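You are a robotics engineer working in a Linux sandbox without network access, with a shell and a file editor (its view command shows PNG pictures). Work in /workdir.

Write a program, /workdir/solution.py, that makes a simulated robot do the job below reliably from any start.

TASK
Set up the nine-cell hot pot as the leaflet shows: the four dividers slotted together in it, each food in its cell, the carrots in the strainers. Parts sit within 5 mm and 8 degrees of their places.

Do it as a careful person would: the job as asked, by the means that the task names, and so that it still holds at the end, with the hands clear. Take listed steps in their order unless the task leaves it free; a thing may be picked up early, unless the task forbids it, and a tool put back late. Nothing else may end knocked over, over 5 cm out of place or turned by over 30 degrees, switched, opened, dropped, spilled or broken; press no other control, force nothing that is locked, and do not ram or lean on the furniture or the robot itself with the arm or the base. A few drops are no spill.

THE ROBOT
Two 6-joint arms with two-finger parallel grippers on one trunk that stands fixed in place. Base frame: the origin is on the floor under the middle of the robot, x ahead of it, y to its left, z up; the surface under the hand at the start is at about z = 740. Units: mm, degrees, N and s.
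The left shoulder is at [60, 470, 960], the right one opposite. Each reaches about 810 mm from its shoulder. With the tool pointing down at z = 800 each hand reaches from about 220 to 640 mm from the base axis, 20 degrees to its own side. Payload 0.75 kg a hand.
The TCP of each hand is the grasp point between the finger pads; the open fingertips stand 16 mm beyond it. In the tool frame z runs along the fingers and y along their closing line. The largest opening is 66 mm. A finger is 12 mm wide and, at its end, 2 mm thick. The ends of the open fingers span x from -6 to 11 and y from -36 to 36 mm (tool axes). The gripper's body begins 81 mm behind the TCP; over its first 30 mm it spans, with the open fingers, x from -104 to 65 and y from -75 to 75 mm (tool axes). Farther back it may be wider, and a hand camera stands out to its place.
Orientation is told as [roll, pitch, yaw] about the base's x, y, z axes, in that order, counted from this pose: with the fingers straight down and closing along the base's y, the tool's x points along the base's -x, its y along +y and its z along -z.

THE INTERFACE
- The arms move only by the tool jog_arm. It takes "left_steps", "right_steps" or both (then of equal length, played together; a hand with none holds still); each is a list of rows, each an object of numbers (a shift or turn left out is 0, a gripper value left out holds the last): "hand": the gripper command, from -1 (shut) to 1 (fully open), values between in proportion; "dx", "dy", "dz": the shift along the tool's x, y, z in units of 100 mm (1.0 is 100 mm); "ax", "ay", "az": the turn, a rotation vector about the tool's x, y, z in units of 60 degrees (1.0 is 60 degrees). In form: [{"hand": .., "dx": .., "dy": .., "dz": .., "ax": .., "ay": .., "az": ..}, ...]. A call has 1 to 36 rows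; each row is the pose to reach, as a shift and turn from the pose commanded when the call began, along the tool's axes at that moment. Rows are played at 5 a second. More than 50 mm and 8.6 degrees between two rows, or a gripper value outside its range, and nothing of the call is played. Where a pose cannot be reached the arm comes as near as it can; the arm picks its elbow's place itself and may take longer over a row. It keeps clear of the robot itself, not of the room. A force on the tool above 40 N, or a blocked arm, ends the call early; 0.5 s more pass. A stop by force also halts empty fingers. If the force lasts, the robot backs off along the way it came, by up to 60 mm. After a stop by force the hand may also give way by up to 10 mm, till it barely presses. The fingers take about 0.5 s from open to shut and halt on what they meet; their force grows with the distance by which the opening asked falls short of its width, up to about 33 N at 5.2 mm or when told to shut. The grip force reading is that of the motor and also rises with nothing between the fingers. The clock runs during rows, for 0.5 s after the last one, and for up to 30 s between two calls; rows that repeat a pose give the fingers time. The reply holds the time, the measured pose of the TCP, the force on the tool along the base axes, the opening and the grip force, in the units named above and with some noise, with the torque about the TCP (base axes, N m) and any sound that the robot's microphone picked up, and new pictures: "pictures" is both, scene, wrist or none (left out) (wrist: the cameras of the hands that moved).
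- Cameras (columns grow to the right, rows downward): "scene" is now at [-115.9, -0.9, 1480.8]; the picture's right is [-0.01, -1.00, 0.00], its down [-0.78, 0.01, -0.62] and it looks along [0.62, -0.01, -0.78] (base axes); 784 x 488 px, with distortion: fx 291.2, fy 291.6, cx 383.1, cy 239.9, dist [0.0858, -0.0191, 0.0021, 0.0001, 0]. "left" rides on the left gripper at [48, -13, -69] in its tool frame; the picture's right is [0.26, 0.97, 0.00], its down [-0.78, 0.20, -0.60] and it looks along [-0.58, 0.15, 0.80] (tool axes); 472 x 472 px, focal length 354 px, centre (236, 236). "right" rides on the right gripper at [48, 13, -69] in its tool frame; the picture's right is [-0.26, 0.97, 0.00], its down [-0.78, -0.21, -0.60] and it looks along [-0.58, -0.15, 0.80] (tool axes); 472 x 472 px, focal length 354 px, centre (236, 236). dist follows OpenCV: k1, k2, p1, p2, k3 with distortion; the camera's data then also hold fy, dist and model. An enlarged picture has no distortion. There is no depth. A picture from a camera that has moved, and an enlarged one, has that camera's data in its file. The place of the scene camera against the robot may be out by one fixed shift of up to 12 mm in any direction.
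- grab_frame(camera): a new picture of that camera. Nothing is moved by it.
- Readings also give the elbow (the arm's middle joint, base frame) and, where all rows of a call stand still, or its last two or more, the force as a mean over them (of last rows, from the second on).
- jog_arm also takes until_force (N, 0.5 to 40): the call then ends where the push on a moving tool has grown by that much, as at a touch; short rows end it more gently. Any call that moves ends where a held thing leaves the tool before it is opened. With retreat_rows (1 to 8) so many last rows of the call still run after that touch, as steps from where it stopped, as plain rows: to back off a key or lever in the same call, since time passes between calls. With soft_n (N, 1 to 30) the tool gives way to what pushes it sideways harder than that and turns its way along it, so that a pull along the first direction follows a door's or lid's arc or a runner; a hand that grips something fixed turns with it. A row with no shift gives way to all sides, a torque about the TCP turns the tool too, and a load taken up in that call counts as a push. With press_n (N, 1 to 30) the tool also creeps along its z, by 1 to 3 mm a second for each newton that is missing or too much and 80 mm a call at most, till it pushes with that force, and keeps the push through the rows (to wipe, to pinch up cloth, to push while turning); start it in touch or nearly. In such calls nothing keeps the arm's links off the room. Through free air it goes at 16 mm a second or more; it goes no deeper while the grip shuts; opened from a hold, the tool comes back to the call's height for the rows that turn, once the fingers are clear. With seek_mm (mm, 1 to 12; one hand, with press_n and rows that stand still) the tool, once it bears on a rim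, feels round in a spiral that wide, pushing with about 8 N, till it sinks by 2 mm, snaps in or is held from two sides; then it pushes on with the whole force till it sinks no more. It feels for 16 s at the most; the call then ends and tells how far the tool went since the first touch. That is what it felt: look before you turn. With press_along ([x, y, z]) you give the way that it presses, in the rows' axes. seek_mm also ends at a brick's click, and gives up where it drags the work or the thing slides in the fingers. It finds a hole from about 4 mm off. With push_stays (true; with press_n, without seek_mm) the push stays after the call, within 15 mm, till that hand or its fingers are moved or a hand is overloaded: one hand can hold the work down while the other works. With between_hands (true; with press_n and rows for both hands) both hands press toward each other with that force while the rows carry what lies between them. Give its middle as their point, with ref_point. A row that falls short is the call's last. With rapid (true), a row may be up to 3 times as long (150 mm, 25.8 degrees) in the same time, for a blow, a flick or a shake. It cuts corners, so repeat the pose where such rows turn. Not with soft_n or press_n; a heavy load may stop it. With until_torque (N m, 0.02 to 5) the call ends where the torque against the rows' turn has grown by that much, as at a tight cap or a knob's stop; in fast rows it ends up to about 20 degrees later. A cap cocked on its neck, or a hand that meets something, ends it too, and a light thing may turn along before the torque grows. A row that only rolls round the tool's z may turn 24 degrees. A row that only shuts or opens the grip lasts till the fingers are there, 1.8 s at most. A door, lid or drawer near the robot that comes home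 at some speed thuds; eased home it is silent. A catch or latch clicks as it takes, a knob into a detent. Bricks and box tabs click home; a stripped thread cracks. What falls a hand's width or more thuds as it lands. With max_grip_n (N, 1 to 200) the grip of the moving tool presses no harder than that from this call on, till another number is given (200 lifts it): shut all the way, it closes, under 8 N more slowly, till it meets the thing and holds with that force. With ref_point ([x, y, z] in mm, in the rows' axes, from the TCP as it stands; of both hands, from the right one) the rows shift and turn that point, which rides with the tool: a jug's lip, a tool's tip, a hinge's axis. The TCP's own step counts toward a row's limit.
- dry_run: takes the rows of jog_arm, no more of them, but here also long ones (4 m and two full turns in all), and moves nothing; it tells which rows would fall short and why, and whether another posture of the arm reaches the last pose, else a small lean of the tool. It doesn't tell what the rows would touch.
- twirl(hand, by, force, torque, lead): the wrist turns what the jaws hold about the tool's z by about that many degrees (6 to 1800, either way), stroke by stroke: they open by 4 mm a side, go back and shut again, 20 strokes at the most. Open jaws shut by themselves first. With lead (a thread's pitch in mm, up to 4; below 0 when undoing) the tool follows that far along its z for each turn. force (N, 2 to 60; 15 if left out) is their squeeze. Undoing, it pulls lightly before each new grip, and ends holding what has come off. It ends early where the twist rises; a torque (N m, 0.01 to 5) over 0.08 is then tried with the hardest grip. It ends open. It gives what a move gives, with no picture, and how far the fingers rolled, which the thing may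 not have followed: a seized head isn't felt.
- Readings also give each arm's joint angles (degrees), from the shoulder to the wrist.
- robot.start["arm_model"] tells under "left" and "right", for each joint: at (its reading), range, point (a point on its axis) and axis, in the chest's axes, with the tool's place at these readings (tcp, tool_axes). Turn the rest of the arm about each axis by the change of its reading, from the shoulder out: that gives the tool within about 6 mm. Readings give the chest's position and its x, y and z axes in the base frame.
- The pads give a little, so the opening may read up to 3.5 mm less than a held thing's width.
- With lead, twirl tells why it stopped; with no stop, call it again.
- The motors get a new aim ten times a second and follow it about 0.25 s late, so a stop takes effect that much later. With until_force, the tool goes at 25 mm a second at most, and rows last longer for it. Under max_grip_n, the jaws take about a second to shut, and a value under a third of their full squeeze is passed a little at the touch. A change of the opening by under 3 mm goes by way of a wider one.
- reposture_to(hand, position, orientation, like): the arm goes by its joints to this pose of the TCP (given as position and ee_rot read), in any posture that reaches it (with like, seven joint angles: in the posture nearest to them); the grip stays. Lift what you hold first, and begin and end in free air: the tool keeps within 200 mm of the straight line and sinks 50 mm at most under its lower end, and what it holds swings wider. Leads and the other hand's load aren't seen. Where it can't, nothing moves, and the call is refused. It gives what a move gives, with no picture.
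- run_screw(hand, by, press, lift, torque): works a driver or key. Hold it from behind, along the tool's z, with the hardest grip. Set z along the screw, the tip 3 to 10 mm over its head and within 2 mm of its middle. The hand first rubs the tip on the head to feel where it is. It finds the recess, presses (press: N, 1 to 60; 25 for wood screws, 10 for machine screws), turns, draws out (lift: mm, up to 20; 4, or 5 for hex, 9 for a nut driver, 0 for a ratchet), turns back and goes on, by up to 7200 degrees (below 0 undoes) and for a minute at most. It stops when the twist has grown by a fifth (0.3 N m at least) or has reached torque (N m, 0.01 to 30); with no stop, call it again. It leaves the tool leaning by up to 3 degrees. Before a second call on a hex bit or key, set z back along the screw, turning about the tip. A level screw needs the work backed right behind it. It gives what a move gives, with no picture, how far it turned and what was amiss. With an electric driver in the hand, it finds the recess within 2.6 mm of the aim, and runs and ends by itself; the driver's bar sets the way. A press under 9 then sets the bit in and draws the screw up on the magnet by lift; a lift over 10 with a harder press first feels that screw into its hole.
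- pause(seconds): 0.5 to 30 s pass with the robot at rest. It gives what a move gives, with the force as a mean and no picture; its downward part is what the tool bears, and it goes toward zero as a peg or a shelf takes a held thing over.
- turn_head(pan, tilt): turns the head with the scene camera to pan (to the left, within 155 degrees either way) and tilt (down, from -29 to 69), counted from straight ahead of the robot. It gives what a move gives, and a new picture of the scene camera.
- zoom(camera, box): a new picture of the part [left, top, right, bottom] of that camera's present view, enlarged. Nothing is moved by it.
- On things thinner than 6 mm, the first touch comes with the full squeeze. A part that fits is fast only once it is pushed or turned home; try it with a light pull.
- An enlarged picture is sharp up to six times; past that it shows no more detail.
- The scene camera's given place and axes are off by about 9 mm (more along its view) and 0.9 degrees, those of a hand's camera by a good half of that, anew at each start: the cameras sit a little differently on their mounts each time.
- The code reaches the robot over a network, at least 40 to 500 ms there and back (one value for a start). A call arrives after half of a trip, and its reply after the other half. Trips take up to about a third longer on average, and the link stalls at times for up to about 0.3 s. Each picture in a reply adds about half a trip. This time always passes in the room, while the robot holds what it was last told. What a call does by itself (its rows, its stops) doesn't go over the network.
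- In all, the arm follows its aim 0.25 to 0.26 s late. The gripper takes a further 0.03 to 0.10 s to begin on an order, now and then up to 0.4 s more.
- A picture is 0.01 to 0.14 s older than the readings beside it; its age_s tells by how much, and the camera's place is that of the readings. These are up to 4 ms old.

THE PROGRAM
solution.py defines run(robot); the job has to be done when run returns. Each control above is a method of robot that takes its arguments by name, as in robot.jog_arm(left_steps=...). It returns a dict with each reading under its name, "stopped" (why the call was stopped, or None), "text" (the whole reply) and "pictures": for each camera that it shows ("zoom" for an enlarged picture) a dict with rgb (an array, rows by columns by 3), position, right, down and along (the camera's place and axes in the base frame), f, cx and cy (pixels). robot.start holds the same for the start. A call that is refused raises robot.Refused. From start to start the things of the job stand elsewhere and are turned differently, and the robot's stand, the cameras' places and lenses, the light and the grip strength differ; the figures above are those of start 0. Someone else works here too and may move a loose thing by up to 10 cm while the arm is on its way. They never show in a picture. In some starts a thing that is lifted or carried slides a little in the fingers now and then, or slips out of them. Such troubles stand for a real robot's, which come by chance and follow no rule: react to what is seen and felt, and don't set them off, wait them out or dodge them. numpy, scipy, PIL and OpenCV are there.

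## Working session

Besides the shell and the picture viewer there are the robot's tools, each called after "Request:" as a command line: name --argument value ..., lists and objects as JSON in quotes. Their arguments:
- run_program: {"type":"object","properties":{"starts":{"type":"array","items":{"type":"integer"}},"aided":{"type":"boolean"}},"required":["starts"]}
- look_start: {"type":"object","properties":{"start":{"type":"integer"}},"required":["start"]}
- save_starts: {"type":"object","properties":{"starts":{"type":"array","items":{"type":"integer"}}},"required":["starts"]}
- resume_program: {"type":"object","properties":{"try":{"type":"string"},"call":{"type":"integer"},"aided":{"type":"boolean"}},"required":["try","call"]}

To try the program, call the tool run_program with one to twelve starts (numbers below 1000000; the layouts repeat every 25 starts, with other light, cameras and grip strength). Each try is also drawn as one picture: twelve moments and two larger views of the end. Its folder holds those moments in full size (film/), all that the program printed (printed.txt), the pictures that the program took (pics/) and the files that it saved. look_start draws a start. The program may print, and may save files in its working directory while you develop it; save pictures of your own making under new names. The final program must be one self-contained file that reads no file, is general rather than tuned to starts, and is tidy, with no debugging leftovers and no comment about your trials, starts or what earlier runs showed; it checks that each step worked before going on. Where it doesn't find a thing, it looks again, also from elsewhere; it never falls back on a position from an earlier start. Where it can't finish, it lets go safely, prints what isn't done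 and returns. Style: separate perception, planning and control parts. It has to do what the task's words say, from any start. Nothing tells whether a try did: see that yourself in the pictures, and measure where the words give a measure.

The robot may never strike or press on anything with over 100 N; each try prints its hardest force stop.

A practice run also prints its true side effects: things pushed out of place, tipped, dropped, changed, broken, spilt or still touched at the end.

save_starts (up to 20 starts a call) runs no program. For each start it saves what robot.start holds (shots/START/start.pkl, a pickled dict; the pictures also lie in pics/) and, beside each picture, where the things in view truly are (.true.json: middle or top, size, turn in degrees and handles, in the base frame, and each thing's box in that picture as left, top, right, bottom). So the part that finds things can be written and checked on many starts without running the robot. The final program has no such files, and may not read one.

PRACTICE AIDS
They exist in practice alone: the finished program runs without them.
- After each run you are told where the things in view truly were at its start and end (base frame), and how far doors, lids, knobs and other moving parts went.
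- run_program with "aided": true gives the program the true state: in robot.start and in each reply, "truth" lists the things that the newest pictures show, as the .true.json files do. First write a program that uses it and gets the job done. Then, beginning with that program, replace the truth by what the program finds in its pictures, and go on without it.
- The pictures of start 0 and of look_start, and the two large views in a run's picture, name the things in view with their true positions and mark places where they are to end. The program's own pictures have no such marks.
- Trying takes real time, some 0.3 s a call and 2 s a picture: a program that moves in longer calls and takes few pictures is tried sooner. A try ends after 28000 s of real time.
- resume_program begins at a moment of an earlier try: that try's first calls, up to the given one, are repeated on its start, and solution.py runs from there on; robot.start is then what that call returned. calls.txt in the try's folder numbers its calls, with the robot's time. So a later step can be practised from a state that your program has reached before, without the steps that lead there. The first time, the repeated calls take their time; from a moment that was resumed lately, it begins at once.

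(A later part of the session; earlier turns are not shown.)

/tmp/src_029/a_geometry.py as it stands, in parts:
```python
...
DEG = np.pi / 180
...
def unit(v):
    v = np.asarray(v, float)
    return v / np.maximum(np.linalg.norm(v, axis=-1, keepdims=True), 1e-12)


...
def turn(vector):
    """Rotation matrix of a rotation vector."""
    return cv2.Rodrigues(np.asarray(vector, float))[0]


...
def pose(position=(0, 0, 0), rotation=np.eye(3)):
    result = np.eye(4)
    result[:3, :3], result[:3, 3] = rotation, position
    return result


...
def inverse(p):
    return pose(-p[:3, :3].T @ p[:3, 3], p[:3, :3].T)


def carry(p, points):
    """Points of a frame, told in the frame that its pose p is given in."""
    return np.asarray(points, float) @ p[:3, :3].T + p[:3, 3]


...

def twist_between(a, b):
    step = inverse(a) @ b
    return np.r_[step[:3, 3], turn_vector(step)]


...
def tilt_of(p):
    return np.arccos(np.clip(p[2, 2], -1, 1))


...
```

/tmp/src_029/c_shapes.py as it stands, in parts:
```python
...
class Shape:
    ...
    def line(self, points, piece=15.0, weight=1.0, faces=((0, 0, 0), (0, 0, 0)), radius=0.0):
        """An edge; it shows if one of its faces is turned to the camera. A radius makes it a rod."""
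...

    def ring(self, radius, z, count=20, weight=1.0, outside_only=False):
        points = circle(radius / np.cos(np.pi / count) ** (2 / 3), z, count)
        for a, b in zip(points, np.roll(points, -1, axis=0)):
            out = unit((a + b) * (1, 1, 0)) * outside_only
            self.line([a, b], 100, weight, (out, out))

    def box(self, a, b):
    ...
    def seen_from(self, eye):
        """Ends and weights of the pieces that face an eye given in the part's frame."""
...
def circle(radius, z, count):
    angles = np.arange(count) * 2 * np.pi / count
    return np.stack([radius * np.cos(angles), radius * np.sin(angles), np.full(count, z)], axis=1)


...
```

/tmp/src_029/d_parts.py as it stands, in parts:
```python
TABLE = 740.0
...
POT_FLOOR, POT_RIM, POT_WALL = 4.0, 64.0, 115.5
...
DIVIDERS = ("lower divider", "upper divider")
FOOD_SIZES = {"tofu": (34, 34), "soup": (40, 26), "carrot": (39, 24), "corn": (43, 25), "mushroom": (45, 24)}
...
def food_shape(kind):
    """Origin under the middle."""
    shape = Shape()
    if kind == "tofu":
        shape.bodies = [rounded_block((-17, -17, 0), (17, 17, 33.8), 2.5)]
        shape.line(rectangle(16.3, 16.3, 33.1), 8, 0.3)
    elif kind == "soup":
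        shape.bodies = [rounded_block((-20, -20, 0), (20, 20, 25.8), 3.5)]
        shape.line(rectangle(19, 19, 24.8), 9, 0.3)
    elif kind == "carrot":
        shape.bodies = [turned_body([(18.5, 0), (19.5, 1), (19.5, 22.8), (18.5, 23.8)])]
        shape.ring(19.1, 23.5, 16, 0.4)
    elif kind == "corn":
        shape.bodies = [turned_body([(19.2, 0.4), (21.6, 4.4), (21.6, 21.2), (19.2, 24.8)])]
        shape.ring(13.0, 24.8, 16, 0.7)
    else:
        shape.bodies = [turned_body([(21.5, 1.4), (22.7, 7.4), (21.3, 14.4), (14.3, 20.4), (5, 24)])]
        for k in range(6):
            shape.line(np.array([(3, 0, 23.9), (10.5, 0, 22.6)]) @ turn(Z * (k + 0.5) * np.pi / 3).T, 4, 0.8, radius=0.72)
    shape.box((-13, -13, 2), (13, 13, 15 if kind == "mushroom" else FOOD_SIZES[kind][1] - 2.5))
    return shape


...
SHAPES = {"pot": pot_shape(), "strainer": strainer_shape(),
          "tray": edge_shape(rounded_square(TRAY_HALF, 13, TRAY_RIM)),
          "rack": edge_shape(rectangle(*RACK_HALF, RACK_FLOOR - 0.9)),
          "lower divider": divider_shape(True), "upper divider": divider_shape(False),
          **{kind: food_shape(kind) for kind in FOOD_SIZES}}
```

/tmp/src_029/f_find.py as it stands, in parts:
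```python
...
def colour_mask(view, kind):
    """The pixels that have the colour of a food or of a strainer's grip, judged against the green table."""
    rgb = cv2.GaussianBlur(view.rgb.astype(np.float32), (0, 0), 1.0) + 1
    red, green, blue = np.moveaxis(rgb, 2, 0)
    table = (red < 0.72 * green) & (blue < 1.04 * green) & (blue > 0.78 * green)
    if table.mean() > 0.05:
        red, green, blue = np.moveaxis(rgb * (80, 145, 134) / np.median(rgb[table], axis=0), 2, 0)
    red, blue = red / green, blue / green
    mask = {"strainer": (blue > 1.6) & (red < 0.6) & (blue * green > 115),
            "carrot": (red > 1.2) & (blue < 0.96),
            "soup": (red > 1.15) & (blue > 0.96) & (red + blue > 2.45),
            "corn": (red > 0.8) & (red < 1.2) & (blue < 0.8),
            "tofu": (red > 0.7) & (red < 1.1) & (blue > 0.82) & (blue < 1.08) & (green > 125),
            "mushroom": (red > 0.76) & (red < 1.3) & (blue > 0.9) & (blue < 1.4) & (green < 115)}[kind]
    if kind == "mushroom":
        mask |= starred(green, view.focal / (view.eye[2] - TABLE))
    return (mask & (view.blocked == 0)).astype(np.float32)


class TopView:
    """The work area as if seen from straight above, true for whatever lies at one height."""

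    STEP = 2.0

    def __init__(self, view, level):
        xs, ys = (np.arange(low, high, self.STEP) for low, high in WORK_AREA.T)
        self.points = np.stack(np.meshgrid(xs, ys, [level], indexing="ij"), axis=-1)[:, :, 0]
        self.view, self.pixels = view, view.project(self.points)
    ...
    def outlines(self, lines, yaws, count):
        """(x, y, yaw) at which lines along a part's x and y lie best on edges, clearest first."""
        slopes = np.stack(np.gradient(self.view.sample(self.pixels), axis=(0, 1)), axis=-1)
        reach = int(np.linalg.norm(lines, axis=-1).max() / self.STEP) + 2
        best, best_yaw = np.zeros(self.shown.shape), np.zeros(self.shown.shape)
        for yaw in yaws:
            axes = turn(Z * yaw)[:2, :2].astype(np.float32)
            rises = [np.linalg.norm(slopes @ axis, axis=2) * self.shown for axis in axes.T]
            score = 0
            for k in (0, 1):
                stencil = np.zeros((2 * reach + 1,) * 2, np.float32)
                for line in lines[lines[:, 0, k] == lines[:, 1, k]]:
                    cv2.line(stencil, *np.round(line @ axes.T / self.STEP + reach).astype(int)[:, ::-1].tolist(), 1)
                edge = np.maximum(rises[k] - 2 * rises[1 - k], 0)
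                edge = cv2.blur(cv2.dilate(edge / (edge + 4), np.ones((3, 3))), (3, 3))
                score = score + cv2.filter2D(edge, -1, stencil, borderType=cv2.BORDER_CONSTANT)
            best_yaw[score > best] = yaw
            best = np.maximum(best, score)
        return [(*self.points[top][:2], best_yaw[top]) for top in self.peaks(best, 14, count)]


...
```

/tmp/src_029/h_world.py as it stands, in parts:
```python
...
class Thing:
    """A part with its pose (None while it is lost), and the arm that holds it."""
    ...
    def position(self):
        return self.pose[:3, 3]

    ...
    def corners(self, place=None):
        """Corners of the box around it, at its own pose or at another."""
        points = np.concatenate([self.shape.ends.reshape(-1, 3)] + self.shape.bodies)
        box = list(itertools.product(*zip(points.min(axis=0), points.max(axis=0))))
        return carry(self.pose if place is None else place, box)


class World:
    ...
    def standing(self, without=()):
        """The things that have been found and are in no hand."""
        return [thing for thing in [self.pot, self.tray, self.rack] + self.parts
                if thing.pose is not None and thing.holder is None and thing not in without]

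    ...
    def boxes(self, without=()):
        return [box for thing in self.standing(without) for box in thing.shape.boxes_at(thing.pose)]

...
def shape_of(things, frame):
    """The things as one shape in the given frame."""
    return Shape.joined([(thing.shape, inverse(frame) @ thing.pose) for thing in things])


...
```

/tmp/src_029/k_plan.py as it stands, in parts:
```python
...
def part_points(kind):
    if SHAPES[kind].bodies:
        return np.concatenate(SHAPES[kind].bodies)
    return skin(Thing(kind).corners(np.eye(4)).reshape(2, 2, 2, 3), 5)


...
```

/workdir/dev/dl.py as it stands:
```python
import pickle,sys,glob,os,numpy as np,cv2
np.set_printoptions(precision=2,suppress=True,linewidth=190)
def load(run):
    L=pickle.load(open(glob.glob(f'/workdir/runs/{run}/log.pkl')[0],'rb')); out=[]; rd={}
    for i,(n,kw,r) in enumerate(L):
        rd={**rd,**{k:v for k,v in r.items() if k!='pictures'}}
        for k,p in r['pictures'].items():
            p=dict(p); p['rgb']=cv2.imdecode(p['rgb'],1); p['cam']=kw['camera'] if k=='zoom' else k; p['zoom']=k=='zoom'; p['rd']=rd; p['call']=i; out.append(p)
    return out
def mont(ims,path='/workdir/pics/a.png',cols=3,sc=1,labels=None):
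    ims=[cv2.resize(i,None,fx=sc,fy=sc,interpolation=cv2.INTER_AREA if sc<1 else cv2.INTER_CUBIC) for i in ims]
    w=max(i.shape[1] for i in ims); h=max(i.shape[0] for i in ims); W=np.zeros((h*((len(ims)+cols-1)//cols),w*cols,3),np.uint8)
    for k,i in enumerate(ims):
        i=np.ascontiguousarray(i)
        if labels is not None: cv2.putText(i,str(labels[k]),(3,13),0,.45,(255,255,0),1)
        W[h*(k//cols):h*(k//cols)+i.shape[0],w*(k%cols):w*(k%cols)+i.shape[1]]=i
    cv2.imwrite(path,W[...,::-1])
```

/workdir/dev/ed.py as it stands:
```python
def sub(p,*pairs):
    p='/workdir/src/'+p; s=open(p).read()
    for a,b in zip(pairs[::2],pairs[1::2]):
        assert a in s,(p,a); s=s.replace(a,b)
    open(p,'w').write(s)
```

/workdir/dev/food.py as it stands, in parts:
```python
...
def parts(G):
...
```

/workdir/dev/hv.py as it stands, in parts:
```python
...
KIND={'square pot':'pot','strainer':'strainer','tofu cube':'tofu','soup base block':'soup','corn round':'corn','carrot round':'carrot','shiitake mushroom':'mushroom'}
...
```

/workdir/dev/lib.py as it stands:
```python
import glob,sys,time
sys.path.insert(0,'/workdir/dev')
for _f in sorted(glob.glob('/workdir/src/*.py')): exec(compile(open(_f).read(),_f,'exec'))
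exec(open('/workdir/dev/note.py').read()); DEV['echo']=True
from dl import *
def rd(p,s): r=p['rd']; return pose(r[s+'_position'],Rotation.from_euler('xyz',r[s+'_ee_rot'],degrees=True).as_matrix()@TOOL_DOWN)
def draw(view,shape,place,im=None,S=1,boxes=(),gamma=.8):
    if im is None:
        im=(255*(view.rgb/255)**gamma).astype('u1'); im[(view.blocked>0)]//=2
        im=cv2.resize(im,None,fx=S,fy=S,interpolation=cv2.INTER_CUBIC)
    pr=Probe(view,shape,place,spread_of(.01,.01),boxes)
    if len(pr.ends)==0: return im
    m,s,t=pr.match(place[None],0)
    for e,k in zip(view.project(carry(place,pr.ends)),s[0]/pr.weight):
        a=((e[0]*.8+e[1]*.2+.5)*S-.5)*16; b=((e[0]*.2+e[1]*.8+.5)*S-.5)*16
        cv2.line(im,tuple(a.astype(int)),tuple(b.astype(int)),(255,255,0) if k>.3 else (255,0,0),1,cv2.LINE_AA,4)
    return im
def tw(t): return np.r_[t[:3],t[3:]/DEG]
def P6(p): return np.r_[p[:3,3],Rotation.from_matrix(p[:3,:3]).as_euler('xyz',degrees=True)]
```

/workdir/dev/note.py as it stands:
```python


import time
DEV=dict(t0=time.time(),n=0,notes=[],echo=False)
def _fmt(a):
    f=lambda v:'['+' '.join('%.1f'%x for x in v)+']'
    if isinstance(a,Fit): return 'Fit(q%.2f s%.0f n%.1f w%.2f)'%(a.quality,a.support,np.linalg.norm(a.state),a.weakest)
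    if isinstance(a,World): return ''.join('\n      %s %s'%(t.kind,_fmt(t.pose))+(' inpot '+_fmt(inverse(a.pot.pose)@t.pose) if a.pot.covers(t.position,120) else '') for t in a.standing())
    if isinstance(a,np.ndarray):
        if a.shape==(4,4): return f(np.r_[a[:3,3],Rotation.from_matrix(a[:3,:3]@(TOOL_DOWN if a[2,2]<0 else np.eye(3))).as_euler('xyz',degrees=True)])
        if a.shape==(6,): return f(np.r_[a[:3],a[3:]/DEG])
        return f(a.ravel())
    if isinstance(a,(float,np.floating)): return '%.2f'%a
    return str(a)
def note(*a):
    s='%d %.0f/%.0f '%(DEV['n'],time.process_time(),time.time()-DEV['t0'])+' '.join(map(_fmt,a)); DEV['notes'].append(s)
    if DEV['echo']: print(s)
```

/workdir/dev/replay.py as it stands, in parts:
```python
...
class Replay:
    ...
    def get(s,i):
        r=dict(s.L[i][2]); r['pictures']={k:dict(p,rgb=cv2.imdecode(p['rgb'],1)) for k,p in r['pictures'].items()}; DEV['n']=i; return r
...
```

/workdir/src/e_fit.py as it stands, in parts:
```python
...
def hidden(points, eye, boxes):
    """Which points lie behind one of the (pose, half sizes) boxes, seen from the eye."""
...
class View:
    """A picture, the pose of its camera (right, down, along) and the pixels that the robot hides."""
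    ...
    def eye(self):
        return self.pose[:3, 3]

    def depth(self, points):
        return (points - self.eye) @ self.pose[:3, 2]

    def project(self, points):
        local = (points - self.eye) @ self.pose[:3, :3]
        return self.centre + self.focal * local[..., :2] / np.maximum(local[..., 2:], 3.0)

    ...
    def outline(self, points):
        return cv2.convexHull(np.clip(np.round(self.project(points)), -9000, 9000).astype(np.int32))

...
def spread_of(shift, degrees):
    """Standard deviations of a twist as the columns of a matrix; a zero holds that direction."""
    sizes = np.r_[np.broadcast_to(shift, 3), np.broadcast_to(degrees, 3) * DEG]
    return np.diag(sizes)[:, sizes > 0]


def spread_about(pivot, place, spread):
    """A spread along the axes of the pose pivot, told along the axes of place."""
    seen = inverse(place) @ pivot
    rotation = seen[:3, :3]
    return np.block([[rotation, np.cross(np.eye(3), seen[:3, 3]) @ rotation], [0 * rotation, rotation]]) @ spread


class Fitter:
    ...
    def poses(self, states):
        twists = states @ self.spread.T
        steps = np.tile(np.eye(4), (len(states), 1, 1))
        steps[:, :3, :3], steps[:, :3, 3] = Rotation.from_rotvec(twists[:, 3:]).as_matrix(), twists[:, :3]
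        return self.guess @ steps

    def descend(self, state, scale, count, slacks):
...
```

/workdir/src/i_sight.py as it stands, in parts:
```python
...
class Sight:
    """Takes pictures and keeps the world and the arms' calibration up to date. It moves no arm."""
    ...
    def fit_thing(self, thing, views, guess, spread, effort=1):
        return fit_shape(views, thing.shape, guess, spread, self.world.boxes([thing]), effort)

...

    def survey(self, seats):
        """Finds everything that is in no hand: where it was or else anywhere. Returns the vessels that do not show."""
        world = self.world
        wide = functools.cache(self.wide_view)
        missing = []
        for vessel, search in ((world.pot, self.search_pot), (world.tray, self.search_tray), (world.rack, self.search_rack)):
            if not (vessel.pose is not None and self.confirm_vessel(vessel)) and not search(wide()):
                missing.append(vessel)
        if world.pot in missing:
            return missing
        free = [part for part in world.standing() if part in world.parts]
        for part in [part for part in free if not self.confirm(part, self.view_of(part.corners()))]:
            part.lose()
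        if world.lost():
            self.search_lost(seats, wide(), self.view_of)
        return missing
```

```bash
cd /workdir/dev && cat > fallen.py <<'EOF'
"""cases of fallen parts from run 030"""
from replay import *
import lib
NAME={v:k for k,v in KIND.items()}|dict.fromkeys(DIVIDERS,'slotted divider')
def unpack(d):
    P=d['pose']; v=lib.View(dict(rgb=cv2.imdecode(d['rgb'],1),right=P[:3,0],down=P[:3,1],along=P[:3,2],position=P[:3,3],f=d['focal'],cx=d['centre'][0]+.5,cy=d['centre'][1]+.5))
    v.blocked=cv2.imdecode(d['blocked'],0); return v
def mid(kind,p): return lib.Thing(kind).corners(p).mean(0)
def cases(pat='030_*'):
    out=[]
    for f in sorted(glob.glob(f'../runs/{pat}/cases.pkl')):
        for c in pickle.load(open(f,'rb')):
            c['name']=f.split('/')[2][9:]+'/%d'%c['call']; W=lib.World([k for k,p in c['world'][3:]]+[c['kind']])
            for t,(k,p) in zip([W.pot,W.tray,W.rack]+W.parts,c['world']): t.pose=p
            T=[t for t in c['truth'] if t['name']==NAME[c['kind']] and all(np.linalg.norm(mid(k,p)-t['centre'])>19 or 8<t['tilt']<172 for k,p in c['world'] if NAME.get(k)==t['name'])]
            pot=next(t for t in c['truth'] if 'pot' in t['name']); c['off']=np.r_[W.pot.position[:2]-pot['centre'][:2],0]
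            c['true']=min(T,key=lambda t:np.linalg.norm(t['centre']-c['spot']),default=None); c['W']=W; c['thing']=W.parts[-1]; out.append(c)
    return out
if __name__=='__main__':
    for i,c in enumerate(cases()):
        t=c['true']; print(i,c['name'],c['kind'],c['spot'].round(),''.join('FT'[o] for o in c['ok']),t and (t['centre'],t['yaw'],t['tilt']),c['lost'][1:] and c['lost'])
EOF
python fallen.py
```

```text
0 12/80 lower divider [563. 270. 777.] TTF ([579.0, 261.0, 777.0], 3.0, 3) ['lower divider', 'lower divider', 'upper divider']
1 12/104 mushroom [ 414. -115.  817.] TTT ([430.0, -149.0, 758.0], -37.0, 24) []
2 12/154 strainer [ 599. -223.  853.] TTT ([659.0, -349.0, 771.0], -150.0, 85) []
3 13/118 upper divider [411. 134. 849.] TTT ([443.0, 148.0, 741.0], 7.0, 90) []
4 13/141 tofu [ 429. -136.  818.] TTT ([472.0, -188.0, 795.0], -84.0, 0) []
5 13/176 corn [ 386. -207.  816.] TTT ([450.0, -260.0, 767.0], -86.0, 40) []
6 13/197 strainer [ 402. -254.  782.] TTT ([506.0, -359.0, 772.0], -178.0, 90) []
7 13/213 mushroom [ 589. -304.  743.] TTT ([589.0, -320.0, 756.0], -81.0, 0) []
8 14/93 lower divider [361.  76. 846.] TTT ([414.0, 167.0, 741.0], -24.0, 90) []
9 14/114 corn [ 358. -169.  818.] TTT ([394.0, -220.0, 758.0], -89.0, 16) []
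10 14/134 corn [418.  -5. 817.] TTT ([426.0, -79.0, 766.0], -93.0, 90) []
11 14/169 strainer [ 468. -149.  816.] TTT ([508.0, -237.0, 801.0], -78.0, 46) ['strainer', 'soup']
12 15/134 upper divider [426. 141. 841.] FTT ([431.0, 144.0, 741.0], -10.0, 90) []
13 15/155 soup [ 451. -179.  817.] TTT ([472.0, -263.0, 764.0], -63.0, 90) []
14 15/175 corn [416.   7. 820.] TTT ([410.0, -70.0, 766.0], -42.0, 90) []
15 15/198 mushroom [408. -85. 819.] TTT ([409.0, -156.0, 755.0], 91.0, 150) []
16 15/218 strainer [511. -84. 786.] TTT ([530.0, -204.0, 775.0], -12.0, 97) []
17 16/117 upper divider [436. 147. 847.] TTT ([465.0, 168.0, 741.0], 8.0, 90) []
18 16/168 mushroom [ 389. -142.  821.] TTT ([416.0, -194.0, 759.0], -84.0, 28) []
19 17/111 corn [419.  10. 818.] TTT ([421.0, -45.0, 766.0], -93.0, 90) []
20 17/177 mushroom [346. -89. 820.] TTT ([403.0, -142.0, 752.0], -144.0, 170) []
21 18/111 upper divider [354.  17. 847.] TTT ([385.0, 53.0, 802.0], 1.0, 90) ['lower divider', 'upper divider']
22 18/147 corn [424. -45. 820.] TTT ([406.0, -72.0, 766.0], -114.0, 90) []
23 18/168 corn [ 419. -241.  818.] TTT ([443.0, -299.0, 766.0], -84.0, 30) []
24 18/188 strainer [ 580. -260.  816.] TTT ([659.0, -305.0, 795.0], -82.0, 16) []
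25 18/210 mushroom [333. -64. 817.] TT ([324.0, -74.0, 756.0], -113.0, 170) []
26 19/110 upper divider [513. 218. 847.] TTT ([539.0, 266.0, 776.0], -7.0, 163) ['upper divider', 'upper divider']
27 19/131 carrot [ 499. -120.  818.] TTT ([543.0, -139.0, 757.0], -88.0, 18) []
28 19/180 strainer [ 430. -281.  783.] TTT ([437.0, -325.0, 779.0], 143.0, 79) []
29 20/108 corn [ 356. -179.  818.] TTT ([402.0, -233.0, 768.0], -87.0, 49) []
30 20/129 soup [ 395. -103.  820.] TTT ([432.0, -141.0, 760.0], -177.0, 90) []
31 20/149 carrot [ 350. -141.  819.] TTT ([348.0, -182.0, 760.0], -90.0, 90) []
32 20/169 strainer [ 616. -269.  815.] TTT ([596.0, -287.0, 782.0], -138.0, 69) []
33 20/191 mushroom [ 374. -181.  816.] TTT ([406.0, -347.0, 758.0], -156.0, 159) []
34 21/94 lower divider [395. 137. 844.] TTT ([415.0, 172.0, 741.0], -32.0, 90) []
35 21/130 soup [ 416. -126.  819.] TTT ([448.0, -170.0, 782.0], -95.0, 0) []
36 21/166 strainer [ 567. -165.  848.] TTT ([592.0, -314.0, 772.0], 22.0, 90) []
37 21/187 mushroom [325. -57. 814.] TT ([310.0, -48.0, 756.0], -171.0, 170) []
38 22/148 upper divider [333.  33. 847.] TT ([336.0, 28.0, 801.0], 2.0, 90) ['lower divider', 'upper divider']
39 23/79 lower divider [447. 204. 847.] TTT ([441.0, 201.0, 741.0], -3.0, 90) []
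40 23/100 soup [ 424. -142.  818.] TTT ([481.0, -248.0, 764.0], 148.0, 90) []
41 23/120 corn [ 370. -191.  817.] TTT ([419.0, -245.0, 766.0], -92.0, 33) []
42 23/155 strainer [ 616. -153.  777.] TTT ([604.0, -231.0, 768.0], -70.0, 90) []
43 23/176 mushroom [338. -81. 817.] TT ([421.0, -156.0, 755.0], -107.0, 150) []
```

```bash
cd /workdir/dev && cat >> ../src/f_find.py <<'EOF'


# ======================================================================================
# Perception: first guesses for a part that has fallen and may lie any way up
# ======================================================================================


class Clues:
    """What one view tells of a lost part: edges that no known thing explains, and the part's colour."""

    WAYS = 8

    def __init__(self, view, kind, things, spot):
        self.view = view
        self.scale = view.focal / np.linalg.norm(spot - view.eye)
        known = shape_of(things, np.eye(4))
        ends = known.seen_from(view.eye)[0]
        ends = ends[~hidden(ends.mean(axis=1), view.eye, known.boxes) & (view.depth(ends).min(axis=1) > 20)]
        fresh = cv2.polylines(1 - view.blocked, list(view.project(ends).round().astype(np.int32)), False, 0, 3)
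        slopes = np.stack(np.gradient(view.channels, axis=(1, 0)), axis=-1)
        self.edges = [edges_across(slopes, (k / self.WAYS + 0.5) * np.pi) * fresh for k in range(self.WAYS)]
        self.colour = colour_mask(view, kind)
        for thing in things:
            if thing.kind == kind and thing.shape.bodies:
                cv2.fillConvexPoly(self.colour, view.outline(carry(thing.pose, thing.shape.bodies[-1])), 0)
        self.maps = None

    def widen(self, tolerance):
        """Lets the clues count within so many mm; edges count less where there are many."""
        size = (int(2 * tolerance * self.scale) | 1,) * 2
        wide = [cv2.blur(cv2.dilate(edge, np.ones(size)), size) for edge in self.edges]
        self.maps = np.array([edge - cv2.blur(edge, (5 * size[0],) * 2) / 2 for edge in wide] + [cv2.blur(self.colour, size)])
        self.maps[:, (0, -1)] = self.maps[:, :, (0, -1)] = 0

    def rate(self, places, ends, body):
        """How well each of many poses puts these edge pieces on edges, and these points on the colour."""
        seen = (inverse(self.view.pose) @ places)[:, :3].astype(np.float32)
        local = seen[:, :, :3] @ np.r_[ends[:, 0], ends[:, 1], body].T.astype(np.float32) + seen[:, :, 3:]
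        flat = local[:, :2] * (self.view.focal / np.maximum(local[:, 2:], 20))
        start, end, inner = np.split(flat, (len(ends), 2 * len(ends)), axis=2)
        way = np.round(np.arctan2(*(end - start).swapaxes(0, 1)[::-1]) * (self.WAYS / np.pi)).astype(int) % self.WAYS

        def mean(layer, points):
            columns, rows = (np.clip(points[:, k] + self.view.centre[k] + 0.5, 0, self.view.size[k] - 1).astype(int) for k in (0, 1))
            return self.maps[layer, rows, columns].mean(axis=1)

        return mean(way, (start + end) / 2) + 0.5 * mean(self.WAYS, inner)


def tumbled(kind, spot, reach, count, random):
    """Random poses in which a part may have come to rest near a spot: on the table or on other things."""
    def mostly(usual, other):
        return np.where(random.random(count) < 0.6, random.choice(usual, count), other)

    yaw, tilt, spin = random.uniform(-180, 180, (3, count))
    spin = mostly([0], spin / 9) if kind in DIVIDERS else spin
    rotations = Rotation.from_euler("ZYX" if kind in DIVIDERS else "ZXZ", degrees=True, angles=np.c_[
        (yaw, spin, mostly([-90, 90], tilt)) if kind in DIVIDERS else (yaw, mostly([0, 20, 90, 90], tilt), spin)]).as_matrix()
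    places = np.tile(np.eye(4), (count, 1, 1))
    places[:, :3, :3] = rotations
    places[:, :2, 3] = spot[:2] + random.uniform(-reach, reach, (count, 2))
    places[:, 2, 3] = TABLE + mostly([0, 0, 3, POT_RIM * (kind in DIVIDERS)], random.uniform(0, POT_RIM, count))
    places[:, 2, 3] -= (rotations[:, 2] @ part_points(kind)[::7].T).min(axis=1)
    return places


def fallen_guesses(kind, clues, spot, count):
    """The likeliest poses of a fallen part: many random ones are rated, and the best are shaken to better ones."""
    shape, random = SHAPES[kind], np.random.default_rng(0)
    body = shape.bodies[-1] if shape.bodies else part_points(kind)
    middle = body.mean(axis=0)
    levers = np.linalg.norm(np.cross(np.eye(3)[:, None], part_points(kind) - middle), axis=2).max(axis=1)

    def rated(places, pieces):
        ends = shape.ends[random.choice(len(shape.ends), pieces, p=shape.weight / shape.weight.sum())]
        inner = middle + 0.85 * (random.choice(body, pieces // 2) - middle)
        return sum(clue.rate(places, ends, inner) for clue in clues)

    places = tumbled(kind, spot, 190, 150000, random)[:, None]
    for tolerance, kept, pieces in ((6, 2000, 20), (5, 1000, 30), (4, 500, 40), (3, 300, 50), (2.5, 200, 60), (2, 150, 80), (1.5, 100, 100)):
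        for clue in clues:
            clue.widen(tolerance)
        scores = rated(places.reshape(-1, 4, 4), pieces).reshape(places.shape[:2])
        order = np.argsort(-scores.max(axis=1))[:kept]
        best = places[order, scores.argmax(axis=1)[order]]
        twists = tolerance * random.normal(size=(kept, 30, 6)) * np.linspace(0, 1.5, 30)[:, None] / np.r_[1, 1, 1, levers / 1.5]
        places = best[:, None] @ pose(middle) @ steps_of(twists.reshape(-1, 6)).reshape(kept, -1, 4, 4) @ pose(-middle)
    guesses = []
    for place in best:
        if all(np.abs(carry(place - other, body)).max() > 12 for other in guesses):
            guesses.append(place)
    return guesses[:count]
EOF
cat > /tmp/e.py <<'EOF'
from ed import sub
sub('f_find.py','''class TopView:''','''def edges_across(slopes, angle):
    """How clearly each pixel lies on an edge whose normal has this angle, from 0 to 1."""
    across, along = (np.linalg.norm(slopes @ axis, axis=2) for axis in turn(Z * angle)[:2, :2].T.astype(np.float32))
    edge = np.maximum(across - 2 * along, 0)
    return edge / (edge + 4)


class TopView:''','''            axes = turn(Z * yaw)[:2, :2].astype(np.float32)
            rises = [np.linalg.norm(slopes @ axis, axis=2) * self.shown for axis in axes.T]
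            score = 0
''','''            axes, score = turn(Z * yaw)[:2, :2], 0
''','''                edge = np.maximum(rises[k] - 2 * rises[1 - k], 0)
                edge = cv2.blur(cv2.dilate(edge / (edge + 4), np.ones((3, 3))), (3, 3))
''','''                edge = cv2.blur(cv2.dilate(edges_across(slopes, yaw + k * np.pi / 2) * self.shown, np.ones((3, 3))), (3, 3))
''','''    mask = {"strainer":''','''    mask = {**dict.fromkeys(DIVIDERS, (blue > 1.1) & (red < 0.9) & (green < 150)),
            "strainer":''','"""The pixels that have the colour of a food or of a strainer\'s grip,','"""The pixels that have a part\'s colour (a strainer\'s is that of its grip),')
sub('e_fit.py','''        twists = states @ self.spread.T
        steps = np.tile(np.eye(4), (len(states), 1, 1))
        steps[:, :3, :3], steps[:, :3, 3] = Rotation.from_rotvec(twists[:, 3:]).as_matrix(), twists[:, :3]
        return self.guess @ steps
''','''        return self.guess @ steps_of(states @ self.spread.T)
''')
sub('a_geometry.py','''def twist_between''','''def steps_of(twists):
    steps = np.tile(np.eye(4), (len(twists), 1, 1))
    steps[:, :3, :3], steps[:, :3, 3] = Rotation.from_rotvec(twists[:, 3:]).as_matrix(), twists[:, :3]
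    return steps


def twist_between''')
sub('i_sight.py','''    def survey(self''','''    def search_fallen(self, thing, spot, views):
        """The best fit of a part in any posture near a spot."""
        clues = [Clues(view, thing.kind, self.world.standing(), spot) for view in views]
        middle = pose(thing.corners(np.eye(4)).mean(axis=0))
        spread = spread_about(middle, np.eye(4), spread_of((6, 3, 3), (6, 1.5, 1.5)) if thing.kind in DIVIDERS else spread_of(3, 8))
        fits = [self.fit_thing(thing, views, guess, spread) for guess in fallen_guesses(thing.kind, clues, spot, 12)]
        note("fallen", thing.kind, *fits)
        return max(fits, key=lambda fit: fit.score)

    def survey(self''')
EOF
PYTHONPATH=.:$PYTHONPATH python /tmp/e.py
cat > tfallen.py <<'EOF'
from fallen import *
import multiprocessing as mp
cv2.setNumThreads(1); DEV['echo']=False
C=cases()
def one(i):
    c=C[i]; V=[unpack(d) for d in c['views']]; V=[V[0],V[1],V[-1]]; S=lib.Sight.__new__(lib.Sight); S.world=c['W']; t0=time.process_time()
    f=S.search_fallen(c['thing'],c['spot'],V); t=c['true']; e=mid(c['kind'],f.pose)-c['off']-t['centre']; tilt=tilt_of(f.pose)/DEG
    if c['kind']=='upper divider': tilt=180-tilt
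    ims=[]
    for v in V:
        im=draw(v,c['thing'].shape,f.pose,boxes=c['W'].boxes()); x,y=np.clip(v.project(np.array(t['centre'])+c['off']),0,v.size).astype(int); r=130 if 'div' in c['kind'] else 75
        ims.append(cv2.resize(cv2.copyMakeBorder(im,r,r,r,r,0)[y:y+2*r,x:x+2*r],(260,260)))
    return '%d %s %s %s e%s tilt %.0f/%d %.0fs'%(i,c['kind'].split()[-1],'ok ' if np.linalg.norm(e)<7 else 'BAD',lib._fmt(f),e.round().astype(int),tilt,t['tilt'],time.process_time()-t0)+('\n'+DEV['notes'][-1] if len(I)<4 else ''),ims
I=[i for a in sys.argv[1:] for i in ([int(a)] if a.isdigit() else [i for i,c in enumerate(C) if a in c['kind'] or a=='food' and c['kind'] in FOOD_SIZES])]
with mp.Pool(2) as p:
    ims=[]
    for s,im in p.imap(one,I): print(s,flush=True); ims+=im
mont(ims,cols=6,labels=np.repeat(I,3))
EOF
export OMP_NUM_THREADS=1 OPENBLAS_NUM_THREADS=1; time python tfallen.py divider strainer food
```

```text
0 divider BAD Fit(q0.66 s113 n0.6 w0.53) e[-47  -6  28] tilt 90/3 4s
3 divider ok  Fit(q0.69 s118 n0.4 w0.63) e[-4  2  1] tilt 90/90 4s
8 divider ok  Fit(q0.71 s100 n1.3 w0.57) e[-2  1  0] tilt 90/90 4s
12 divider ok  Fit(q0.79 s113 n0.5 w0.68) e[-1  0 -1] tilt 90/90 4s
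17 divider ok  Fit(q0.73 s119 n0.8 w0.45) e[ 0 -1  0] tilt 90/90 4s
21 divider ok  Fit(q0.75 s141 n1.1 w0.69) e[ 0 -1  1] tilt 90/90 4s
26 divider BAD Fit(q0.57 s51 n2.5 w0.20) e[-157 -234   53] tilt 45/163 4s
34 divider ok  Fit(q0.80 s120 n0.9 w0.72) e[-1  0  0] tilt 90/90 3s
38 divider ok  Fit(q0.75 s131 n1.1 w0.68) e[ 0 -1  1] tilt 90/90 4s
39 divider ok  Fit(q0.80 s139 n0.6 w0.65) e[-2  1  0] tilt 90/90 4s
2 strainer ok  Fit(q0.66 s62 n1.1 w0.58) e[ 3  2 -1] tilt 86/85 5s
6 strainer BAD Fit(q0.72 s70 n2.6 w0.57) e[ 8  2 -1] tilt 90/90 5s
11 strainer ok  Fit(q0.74 s81 n1.6 w0.70) e[3 1 0] tilt 46/46 5s
16 strainer ok  Fit(q0.65 s68 n2.2 w0.56) e[ 2  0 -1] tilt 97/97 5s
24 strainer ok  Fit(q0.63 s53 n1.8 w0.54) e[ 1 -1  0] tilt 17/16 4s
28 strainer ok  Fit(q0.78 s93 n0.6 w0.74) e[-2 -1 -1] tilt 80/79 5s
32 strainer ok  Fit(q0.70 s78 n1.4 w0.63) e[ 0 -1  0] tilt 69/69 5s
36 strainer ok  Fit(q0.66 s62 n1.3 w0.46) e[2 0 0] tilt 89/90 5s
42 strainer ok  Fit(q0.67 s76 n2.4 w0.56) e[4 2 0] tilt 90/90 5s
1 mushroom ok  Fit(q0.68 s27 n2.2 w0.57) e[1 1 1] tilt 24/24 4s
4 tofu ok  Fit(q0.84 s37 n0.5 w0.68) e[ 4  2 -1] tilt 1/0 3s
5 corn ok  Fit(q0.79 s29 n0.8 w0.69) e[5 2 0] tilt 41/40 3s
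7 mushroom BAD Fit(q0.54 s28 n0.7 w0.35) e[7 5 1] tilt 3/0 3s
9 corn ok  Fit(q0.77 s37 n1.7 w0.71) e[2 0 0] tilt 17/16 3s
10 corn ok  Fit(q0.72 s28 n1.7 w0.65) e[ 1  1 -1] tilt 91/90 3s
13 soup ok  Fit(q0.71 s30 n0.7 w0.44) e[2 0 0] tilt 90/90 3s
14 corn BAD Fit(q0.52 s14 n1.0 w0.33) e[7 0 6] tilt 55/90 4s
15 mushroom BAD Fit(q0.45 s20 n0.8 w0.22) e[ 5 87 21] tilt 69/150 4s
18 mushroom ok  Fit(q0.75 s40 n0.6 w0.67) e[-1  0  0] tilt 28/28 4s
19 corn ok  Fit(q0.70 s26 n1.2 w0.62) e[-1 -1 -1] tilt 89/90 4s
20 mushroom BAD Fit(q0.45 s18 n1.6 w0.23) e[16 94 29] tilt 39/170 4s
22 corn ok  Fit(q0.41 s21 n2.3 w0.27) e[ 0  0 -1] tilt 15/90 4s
23 corn ok  Fit(q0.72 s36 n0.3 w0.49) e[ 0 -1  0] tilt 30/30 3s
25 mushroom BAD Fit(q0.46 s18 n0.9 w0.18) e[10  6  2] tilt 60/170 3s
27 carrot ok  Fit(q0.86 s37 n0.4 w0.66) e[ 0 -2  0] tilt 17/18 3s
29 corn ok  Fit(q0.75 s37 n0.7 w0.65) e[1 0 0] tilt 49/49 4s
30 soup ok  Fit(q0.78 s24 n2.2 w0.63) e[ 1  0 -1] tilt 90/90 4s
31 carrot ok  Fit(q0.76 s30 n1.0 w0.64) e[ 0  0 -1] tilt 91/90 3s
33 mushroom BAD Fit(q0.38 s14 n0.8 w0.12) e[ 34 209  16] tilt 54/159 4s
35 soup ok  Fit(q0.77 s39 n0.8 w0.51) e[ 2  1 -1] tilt 2/0 4s
37 mushroom BAD Fit(q0.43 s18 n0.2 w0.10) e[8 9 2] tilt 62/170 3s
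40 soup ok  Fit(q0.77 s34 n0.5 w0.64) e[4 1 0] tilt 90/90 3s
41 corn ok  Fit(q0.78 s38 n1.2 w0.70) e[4 0 0] tilt 34/33 3s
43 mushroom BAD Fit(q0.49 s21 n1.6 w0.26) e[ 12 -77   5] tilt 77/150 4s
real	1m27.640s
user	2m40.953s
sys	0m10.508s
```

```bash
cd /workdir/dev && grep -n "outside_only\|\.ring(" ../src/*.py | cut -c1-140; cat > /tmp/e.py <<'EOF'
from ed import sub
sub('c_shapes.py','''    def ring(self, radius, z, count=20, weight=1.0, outside_only=False):
        points = circle(radius / np.cos(np.pi / count) ** (2 / 3), z, count)
        for a, b in zip(points, np.roll(points, -1, axis=0)):
            out = unit((a + b) * (1, 1, 0)) * outside_only
            self.line([a, b], 100, weight, (out, out))
''','''    def ring(self, radius, z, count, weight, face=(0, 0, 0)):
        points = circle(radius / np.cos(np.pi / count) ** (2 / 3), z, count)
        self.line(np.r_[points, points[:1]], 100, weight, (face, face))
''')
sub('d_parts.py','8, 0.3)','8, 0.3, (Z, Z))','9, 0.3)','9, 0.3, (Z, Z))','''        shape.ring(19.1, 23.5, 16, 0.4)
''','''        shape.ring(19.1, 23.5, 16, 0.4, Z)
        shape.ring(19.1, 0.3, 16, 0.4, -Z)
''','''        shape.ring(13.0, 24.8, 16, 0.7)
''','''        shape.ring(13.0, 24.8, 16, 0.7, Z)
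        shape.ring(13.0, 0.4, 16, 0.7, -Z)
''','''        for k in range(6):
            shape.line(np.array([(3, 0, 23.9), (10.5, 0, 22.6)]) @ turn(Z * (k + 0.5) * np.pi / 3).T, 4, 0.8, radius=0.72)
''','''        shape.ring(21.5, 1.0, 24, 0.8, -Z)
        for k in range(6):
            shape.line(np.array([(3, 0, 23.9), (10.5, 0, 22.6)]) @ turn(Z * (k + 0.5) * np.pi / 3).T, 4, 0.8, (Z, Z), 0.72)
''')
EOF
PYTHONPATH=.:$PYTHONPATH python /tmp/e.py; export OMP_NUM_THREADS=1 OPENBLAS_NUM_THREADS=1; python tfallen.py 26 14 22 15 20 25 33 37 43 7
```

```text
../src/c_shapes.py:33:    def ring(self, radius, z, count=20, weight=1.0, outside_only=False):
../src/c_shapes.py:36:            out = unit((a + b) * (1, 1, 0)) * outside_only
../src/d_parts.py:65:    shape.ring(CUP_RADIUS - 0.3, CUP_HEIGHT, 24, 0.6)
../src/d_parts.py:91:        shape.ring(19.1, 23.5, 16, 0.4)
../src/d_parts.py:94:        shape.ring(13.0, 24.8, 16, 0.7)
26 divider BAD Fit(q0.57 s51 n2.5 w0.20) e[-157 -234   53] tilt 45/163 5s
14 corn BAD Fit(q0.51 s16 n1.4 w0.39) e[1 8 4] tilt 106/90 5s
22 corn BAD Fit(q0.38 s18 n1.0 w0.26) e[ 6 -2  5] tilt 53/90 5s
15 mushroom BAD Fit(q0.40 s21 n1.5 w0.14) e[ 1 -3 10] tilt 60/150 5s
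20 mushroom BAD Fit(q0.45 s18 n2.1 w0.23) e[15 94 30] tilt 40/170 5s
25 mushroom BAD Fit(q0.42 s17 n1.1 w0.13) e[9 4 4] tilt 55/170 4s
33 mushroom ok  Fit(q0.63 s30 n5.1 w0.51) e[ 0 -1 -2] tilt 161/159 5s
37 mushroom BAD Fit(q0.48 s25 n3.1 w0.08) e[2 1 8] tilt 12/170 5s
43 mushroom BAD Fit(q0.47 s22 n1.5 w0.31) e[ -2 -81   6] tilt 81/150 5s
7 mushroom BAD Fit(q0.55 s28 n1.2 w0.37) e[7 5 0] tilt 3/0 4s
```

View /workdir/pics/a.png

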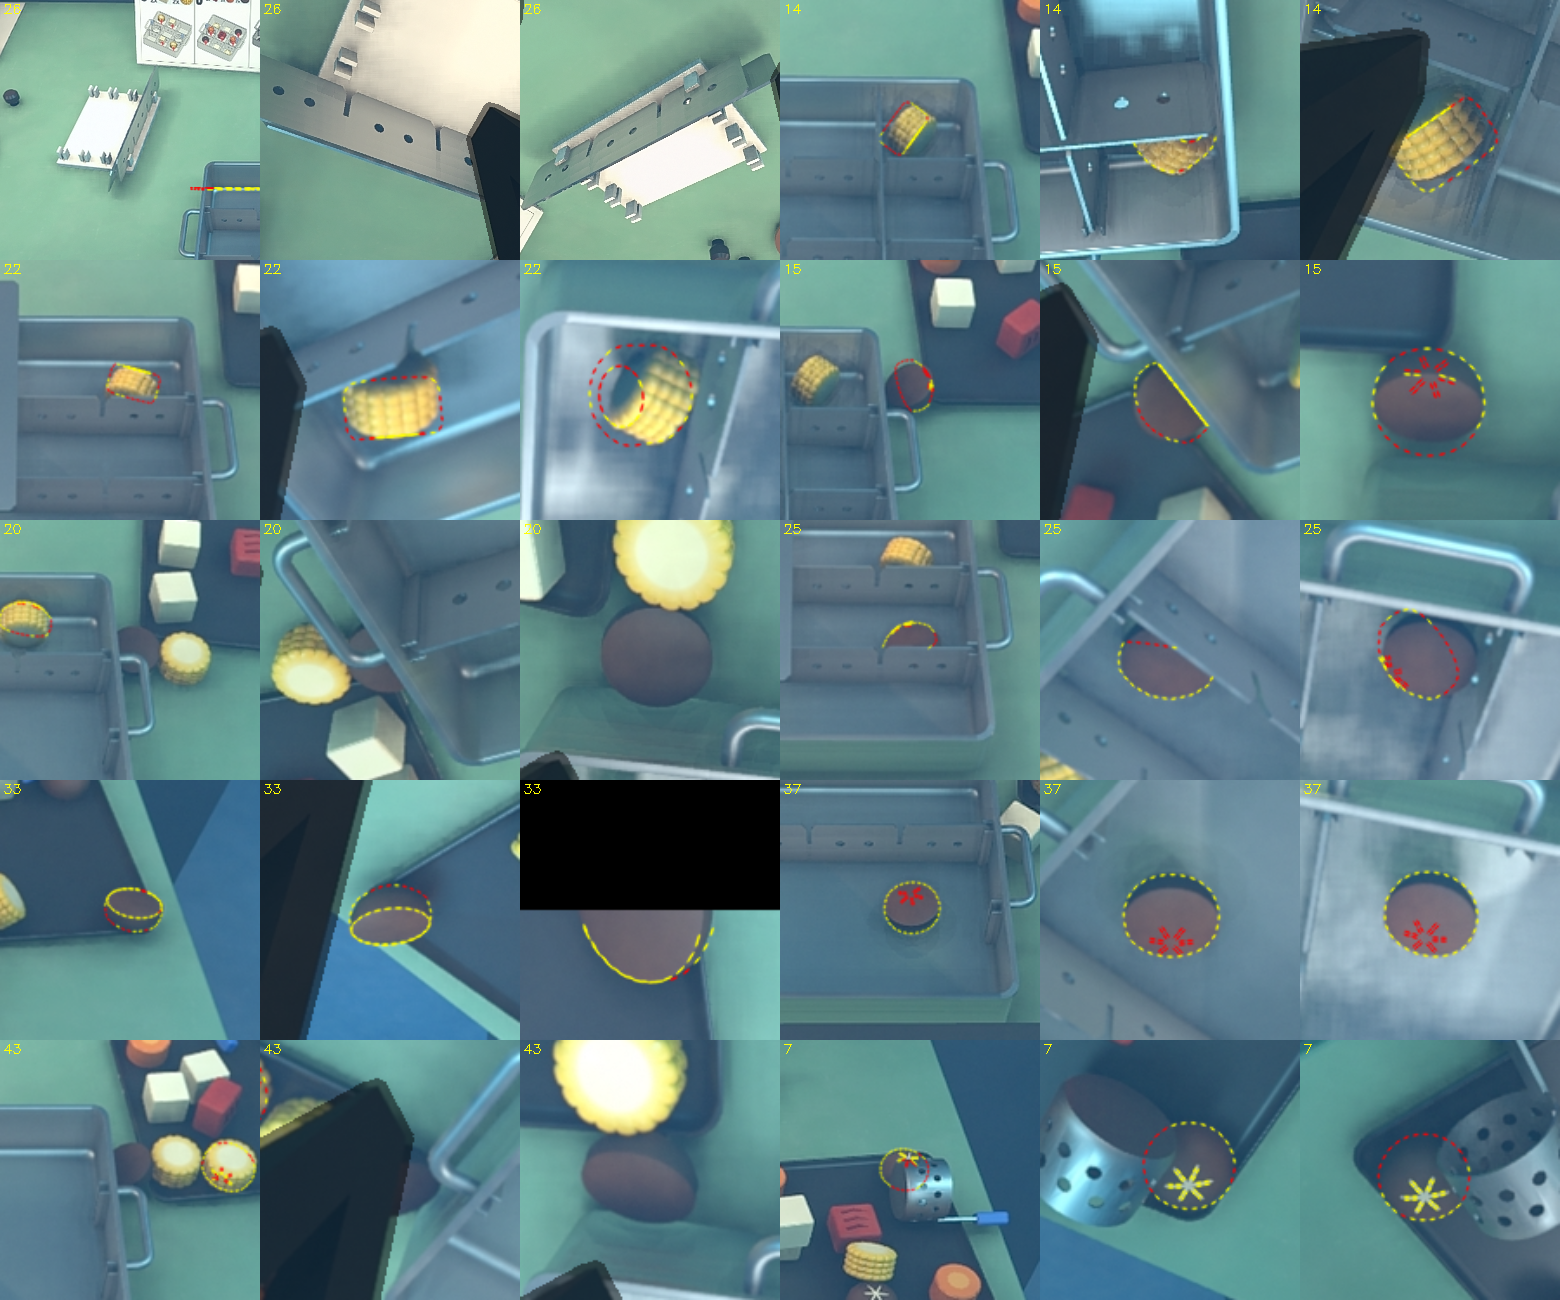

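```bash
cd /workdir/dev && cat > /tmp/e.py <<'EOF'
from ed import sub
sub('f_find.py','''    mask = {**dict.fromkeys(DIVIDERS, (blue > 1.1) & (red < 0.9) & (green < 150)),
            "strainer":''','''    mask = {"strainer":''','"""The pixels that have a part\'s colour (a strainer\'s is that of its grip),','"""The pixels that have the colour of a food or of a strainer\'s grip,',
'self.colour = colour_mask(view, kind)','self.colour = np.zeros(fresh.shape) if kind in DIVIDERS else colour_mask(view, kind)',
'mostly([0, 20, 90, 90], tilt)','mostly([0, 90, 90, 170], tilt)',
'''        ends = shape.ends[random.choice(len(shape.ends), pieces, p=shape.weight / shape.weight.sum())]
''','''        ends = random.choice(shape.ends, pieces, p=weight / weight.sum())
''','''    middle = body.mean(axis=0)
''','''    middle, weight = body.mean(axis=0), shape.weight * np.linalg.norm(np.ptp(shape.ends, axis=1), axis=1) ** 0.5
''')
sub('i_sight.py','''        note("fallen"''','''        if thing.kind in FOOD_SIZES:
            centre = max(fits, key=lambda fit: fit.score).pose @ middle
            for rotation in Rotation.create_group("O").as_matrix():
                guess = centre @ pose(rotation=rotation @ turn((0.4, 0.2, 0))) @ inverse(middle)
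                fits.append(self.fit_thing(thing, views, guess, 1.7 * spread))
        note("fallen"''')
EOF
PYTHONPATH=.:$PYTHONPATH python /tmp/e.py; export OMP_NUM_THREADS=1 OPENBLAS_NUM_THREADS=1; python tfallen.py divider 14 22 15 20 25 33 37 43 7
```

```text
0 divider BAD Fit(q0.66 s113 n0.9 w0.54) e[-47  -6  28] tilt 90/3 5s
3 divider ok  Fit(q0.70 s119 n0.5 w0.63) e[-4  2  1] tilt 90/90 5s
8 divider ok  Fit(q0.71 s101 n0.7 w0.58) e[-2  1  0] tilt 90/90 5s
12 divider ok  Fit(q0.79 s112 n1.0 w0.68) e[-1  0 -1] tilt 90/90 5s
17 divider ok  Fit(q0.73 s120 n0.6 w0.45) e[ 0 -1  0] tilt 90/90 5s
21 divider ok  Fit(q0.75 s141 n1.0 w0.71) e[ 0 -1  1] tilt 90/90 6s
26 divider ok  Fit(q0.61 s95 n1.4 w0.40) e[ 2 -2  0] tilt 163/163 5s
34 divider ok  Fit(q0.80 s120 n1.0 w0.72) e[-1  0  0] tilt 90/90 5s
38 divider ok  Fit(q0.75 s131 n0.8 w0.68) e[ 0 -1  1] tilt 90/90 5s
39 divider ok  Fit(q0.80 s139 n0.4 w0.66) e[-2  1  0] tilt 90/90 5s
14 corn ok  Fit(q0.54 s17 n1.7 w0.42) e[ 3  0 -4] tilt 127/90 8s
22 corn ok  Fit(q0.43 s21 n2.0 w0.23) e[0 0 0] tilt 88/90 9s
15 mushroom ok  Fit(q0.55 s30 n1.0 w0.39) e[ 1 -1 -1] tilt 153/150 8s
20 mushroom ok  Fit(q0.55 s29 n1.1 w0.41) e[-2 -1 -1] tilt 170/170 9s
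25 mushroom ok  Fit(q0.64 s29 n2.9 w0.50) e[ 0 -1 -1] tilt 170/170 8s
33 mushroom ok  Fit(q0.64 s31 n2.3 w0.52) e[ 0 -1 -2] tilt 161/159 8s
37 mushroom ok  Fit(q0.65 s40 n0.5 w0.49) e[ 0  0 -2] tilt 173/170 8s
43 mushroom BAD Fit(q0.71 s32 n2.9 w0.56) e[  7 -86   0] tilt 179/150 8s
7 mushroom BAD Fit(q0.54 s28 n0.6 w0.34) e[7 5 0] tilt 3/0 8s
```

```bash
cd /workdir/dev && cat > misacc.py <<'EOF'
"""world notes vs truth"""
import pickle,sys,glob,re,numpy as np
NAME={'strainer':'strainer','tofu':'tofu cube','soup':'soup base block','corn':'corn round','carrot':'carrot round','mushroom':'shiitake mushroom','divider':'slotted divider'}
H={'strainer':50,'tofu':17,'divider':0}
for d in sorted(sum((glob.glob('../runs/'+a+'*') for a in sys.argv[1:]),[])):
    L=pickle.load(open(d+'/log.pkl','rb')); txt=open(d+'/notes.txt').read(); seen=set()
    for m in re.finditer(r'(?m)^(\d+) \S+ world ((?:\n      .*)+)',txt):
        c=int(m[1]); T=[]
        for n,kw,r in L[c::-1]:
            if n=='jog_arm': break
            T+=r.get('truth') or []
        W=[(l.split('[')[0].split()[-1],np.array(l.split('[')[1].split(']')[0].split(),float)) for l in m[2].split('\n')[1:]]
        off=W[0][1][:2]-next(t for t in T if 'pot' in t['name'])['centre'][:2]
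        for k,p in W[3:]:
            q=np.r_[p[:2]-off,p[2]+H.get(k,12.5)]; t=min((t for t in T if t['name']==NAME[k]),key=lambda t:np.linalg.norm(t['centre']-q)); e=q-t['centre']
            tilt=t['tilt'] if k in('mushroom','strainer','soup') else abs((t['tilt']+45)%90-45) if k=='tofu' else min(t['tilt'],180-t['tilt'])
            if (np.hypot(*e[:2])>11 or abs(e[2])>2.5 or tilt>6) and (key:=(k,tuple(np.round(np.array(t['centre'])/20)))) not in seen: seen.add(key); print(d[8:],c,k,e.round(),t['centre'],t['tilt'])
EOF
python misacc.py 028 030
```

```text
028_start1 97 divider [-23.  42.   0.] [535.0, 321.0, 777.0] 180
028_start1 160 soup [ 4. -0. -8.] [390.0, -70.0, 764.0] 90
028_start11 112 divider [-21.  38.   0.] [529.0, 321.0, 777.0] 180
028_start11 198 divider [-56.  99.   0.] [564.0, 260.0, 777.0] 180
028_start9 137 tofu [12.  1.  0.] [391.0, -81.0, 761.0] 0
028_start9 152 soup [431. 201. -12.] [388.0, -46.0, 764.0] 90
030_start13 55 strainer [ 3. 11.  0.] [729.0, -175.0, 790.0] 0
030_start14 189 mushroom [381. 317.  -4.] [396.0, -166.0, 757.0] 19
```

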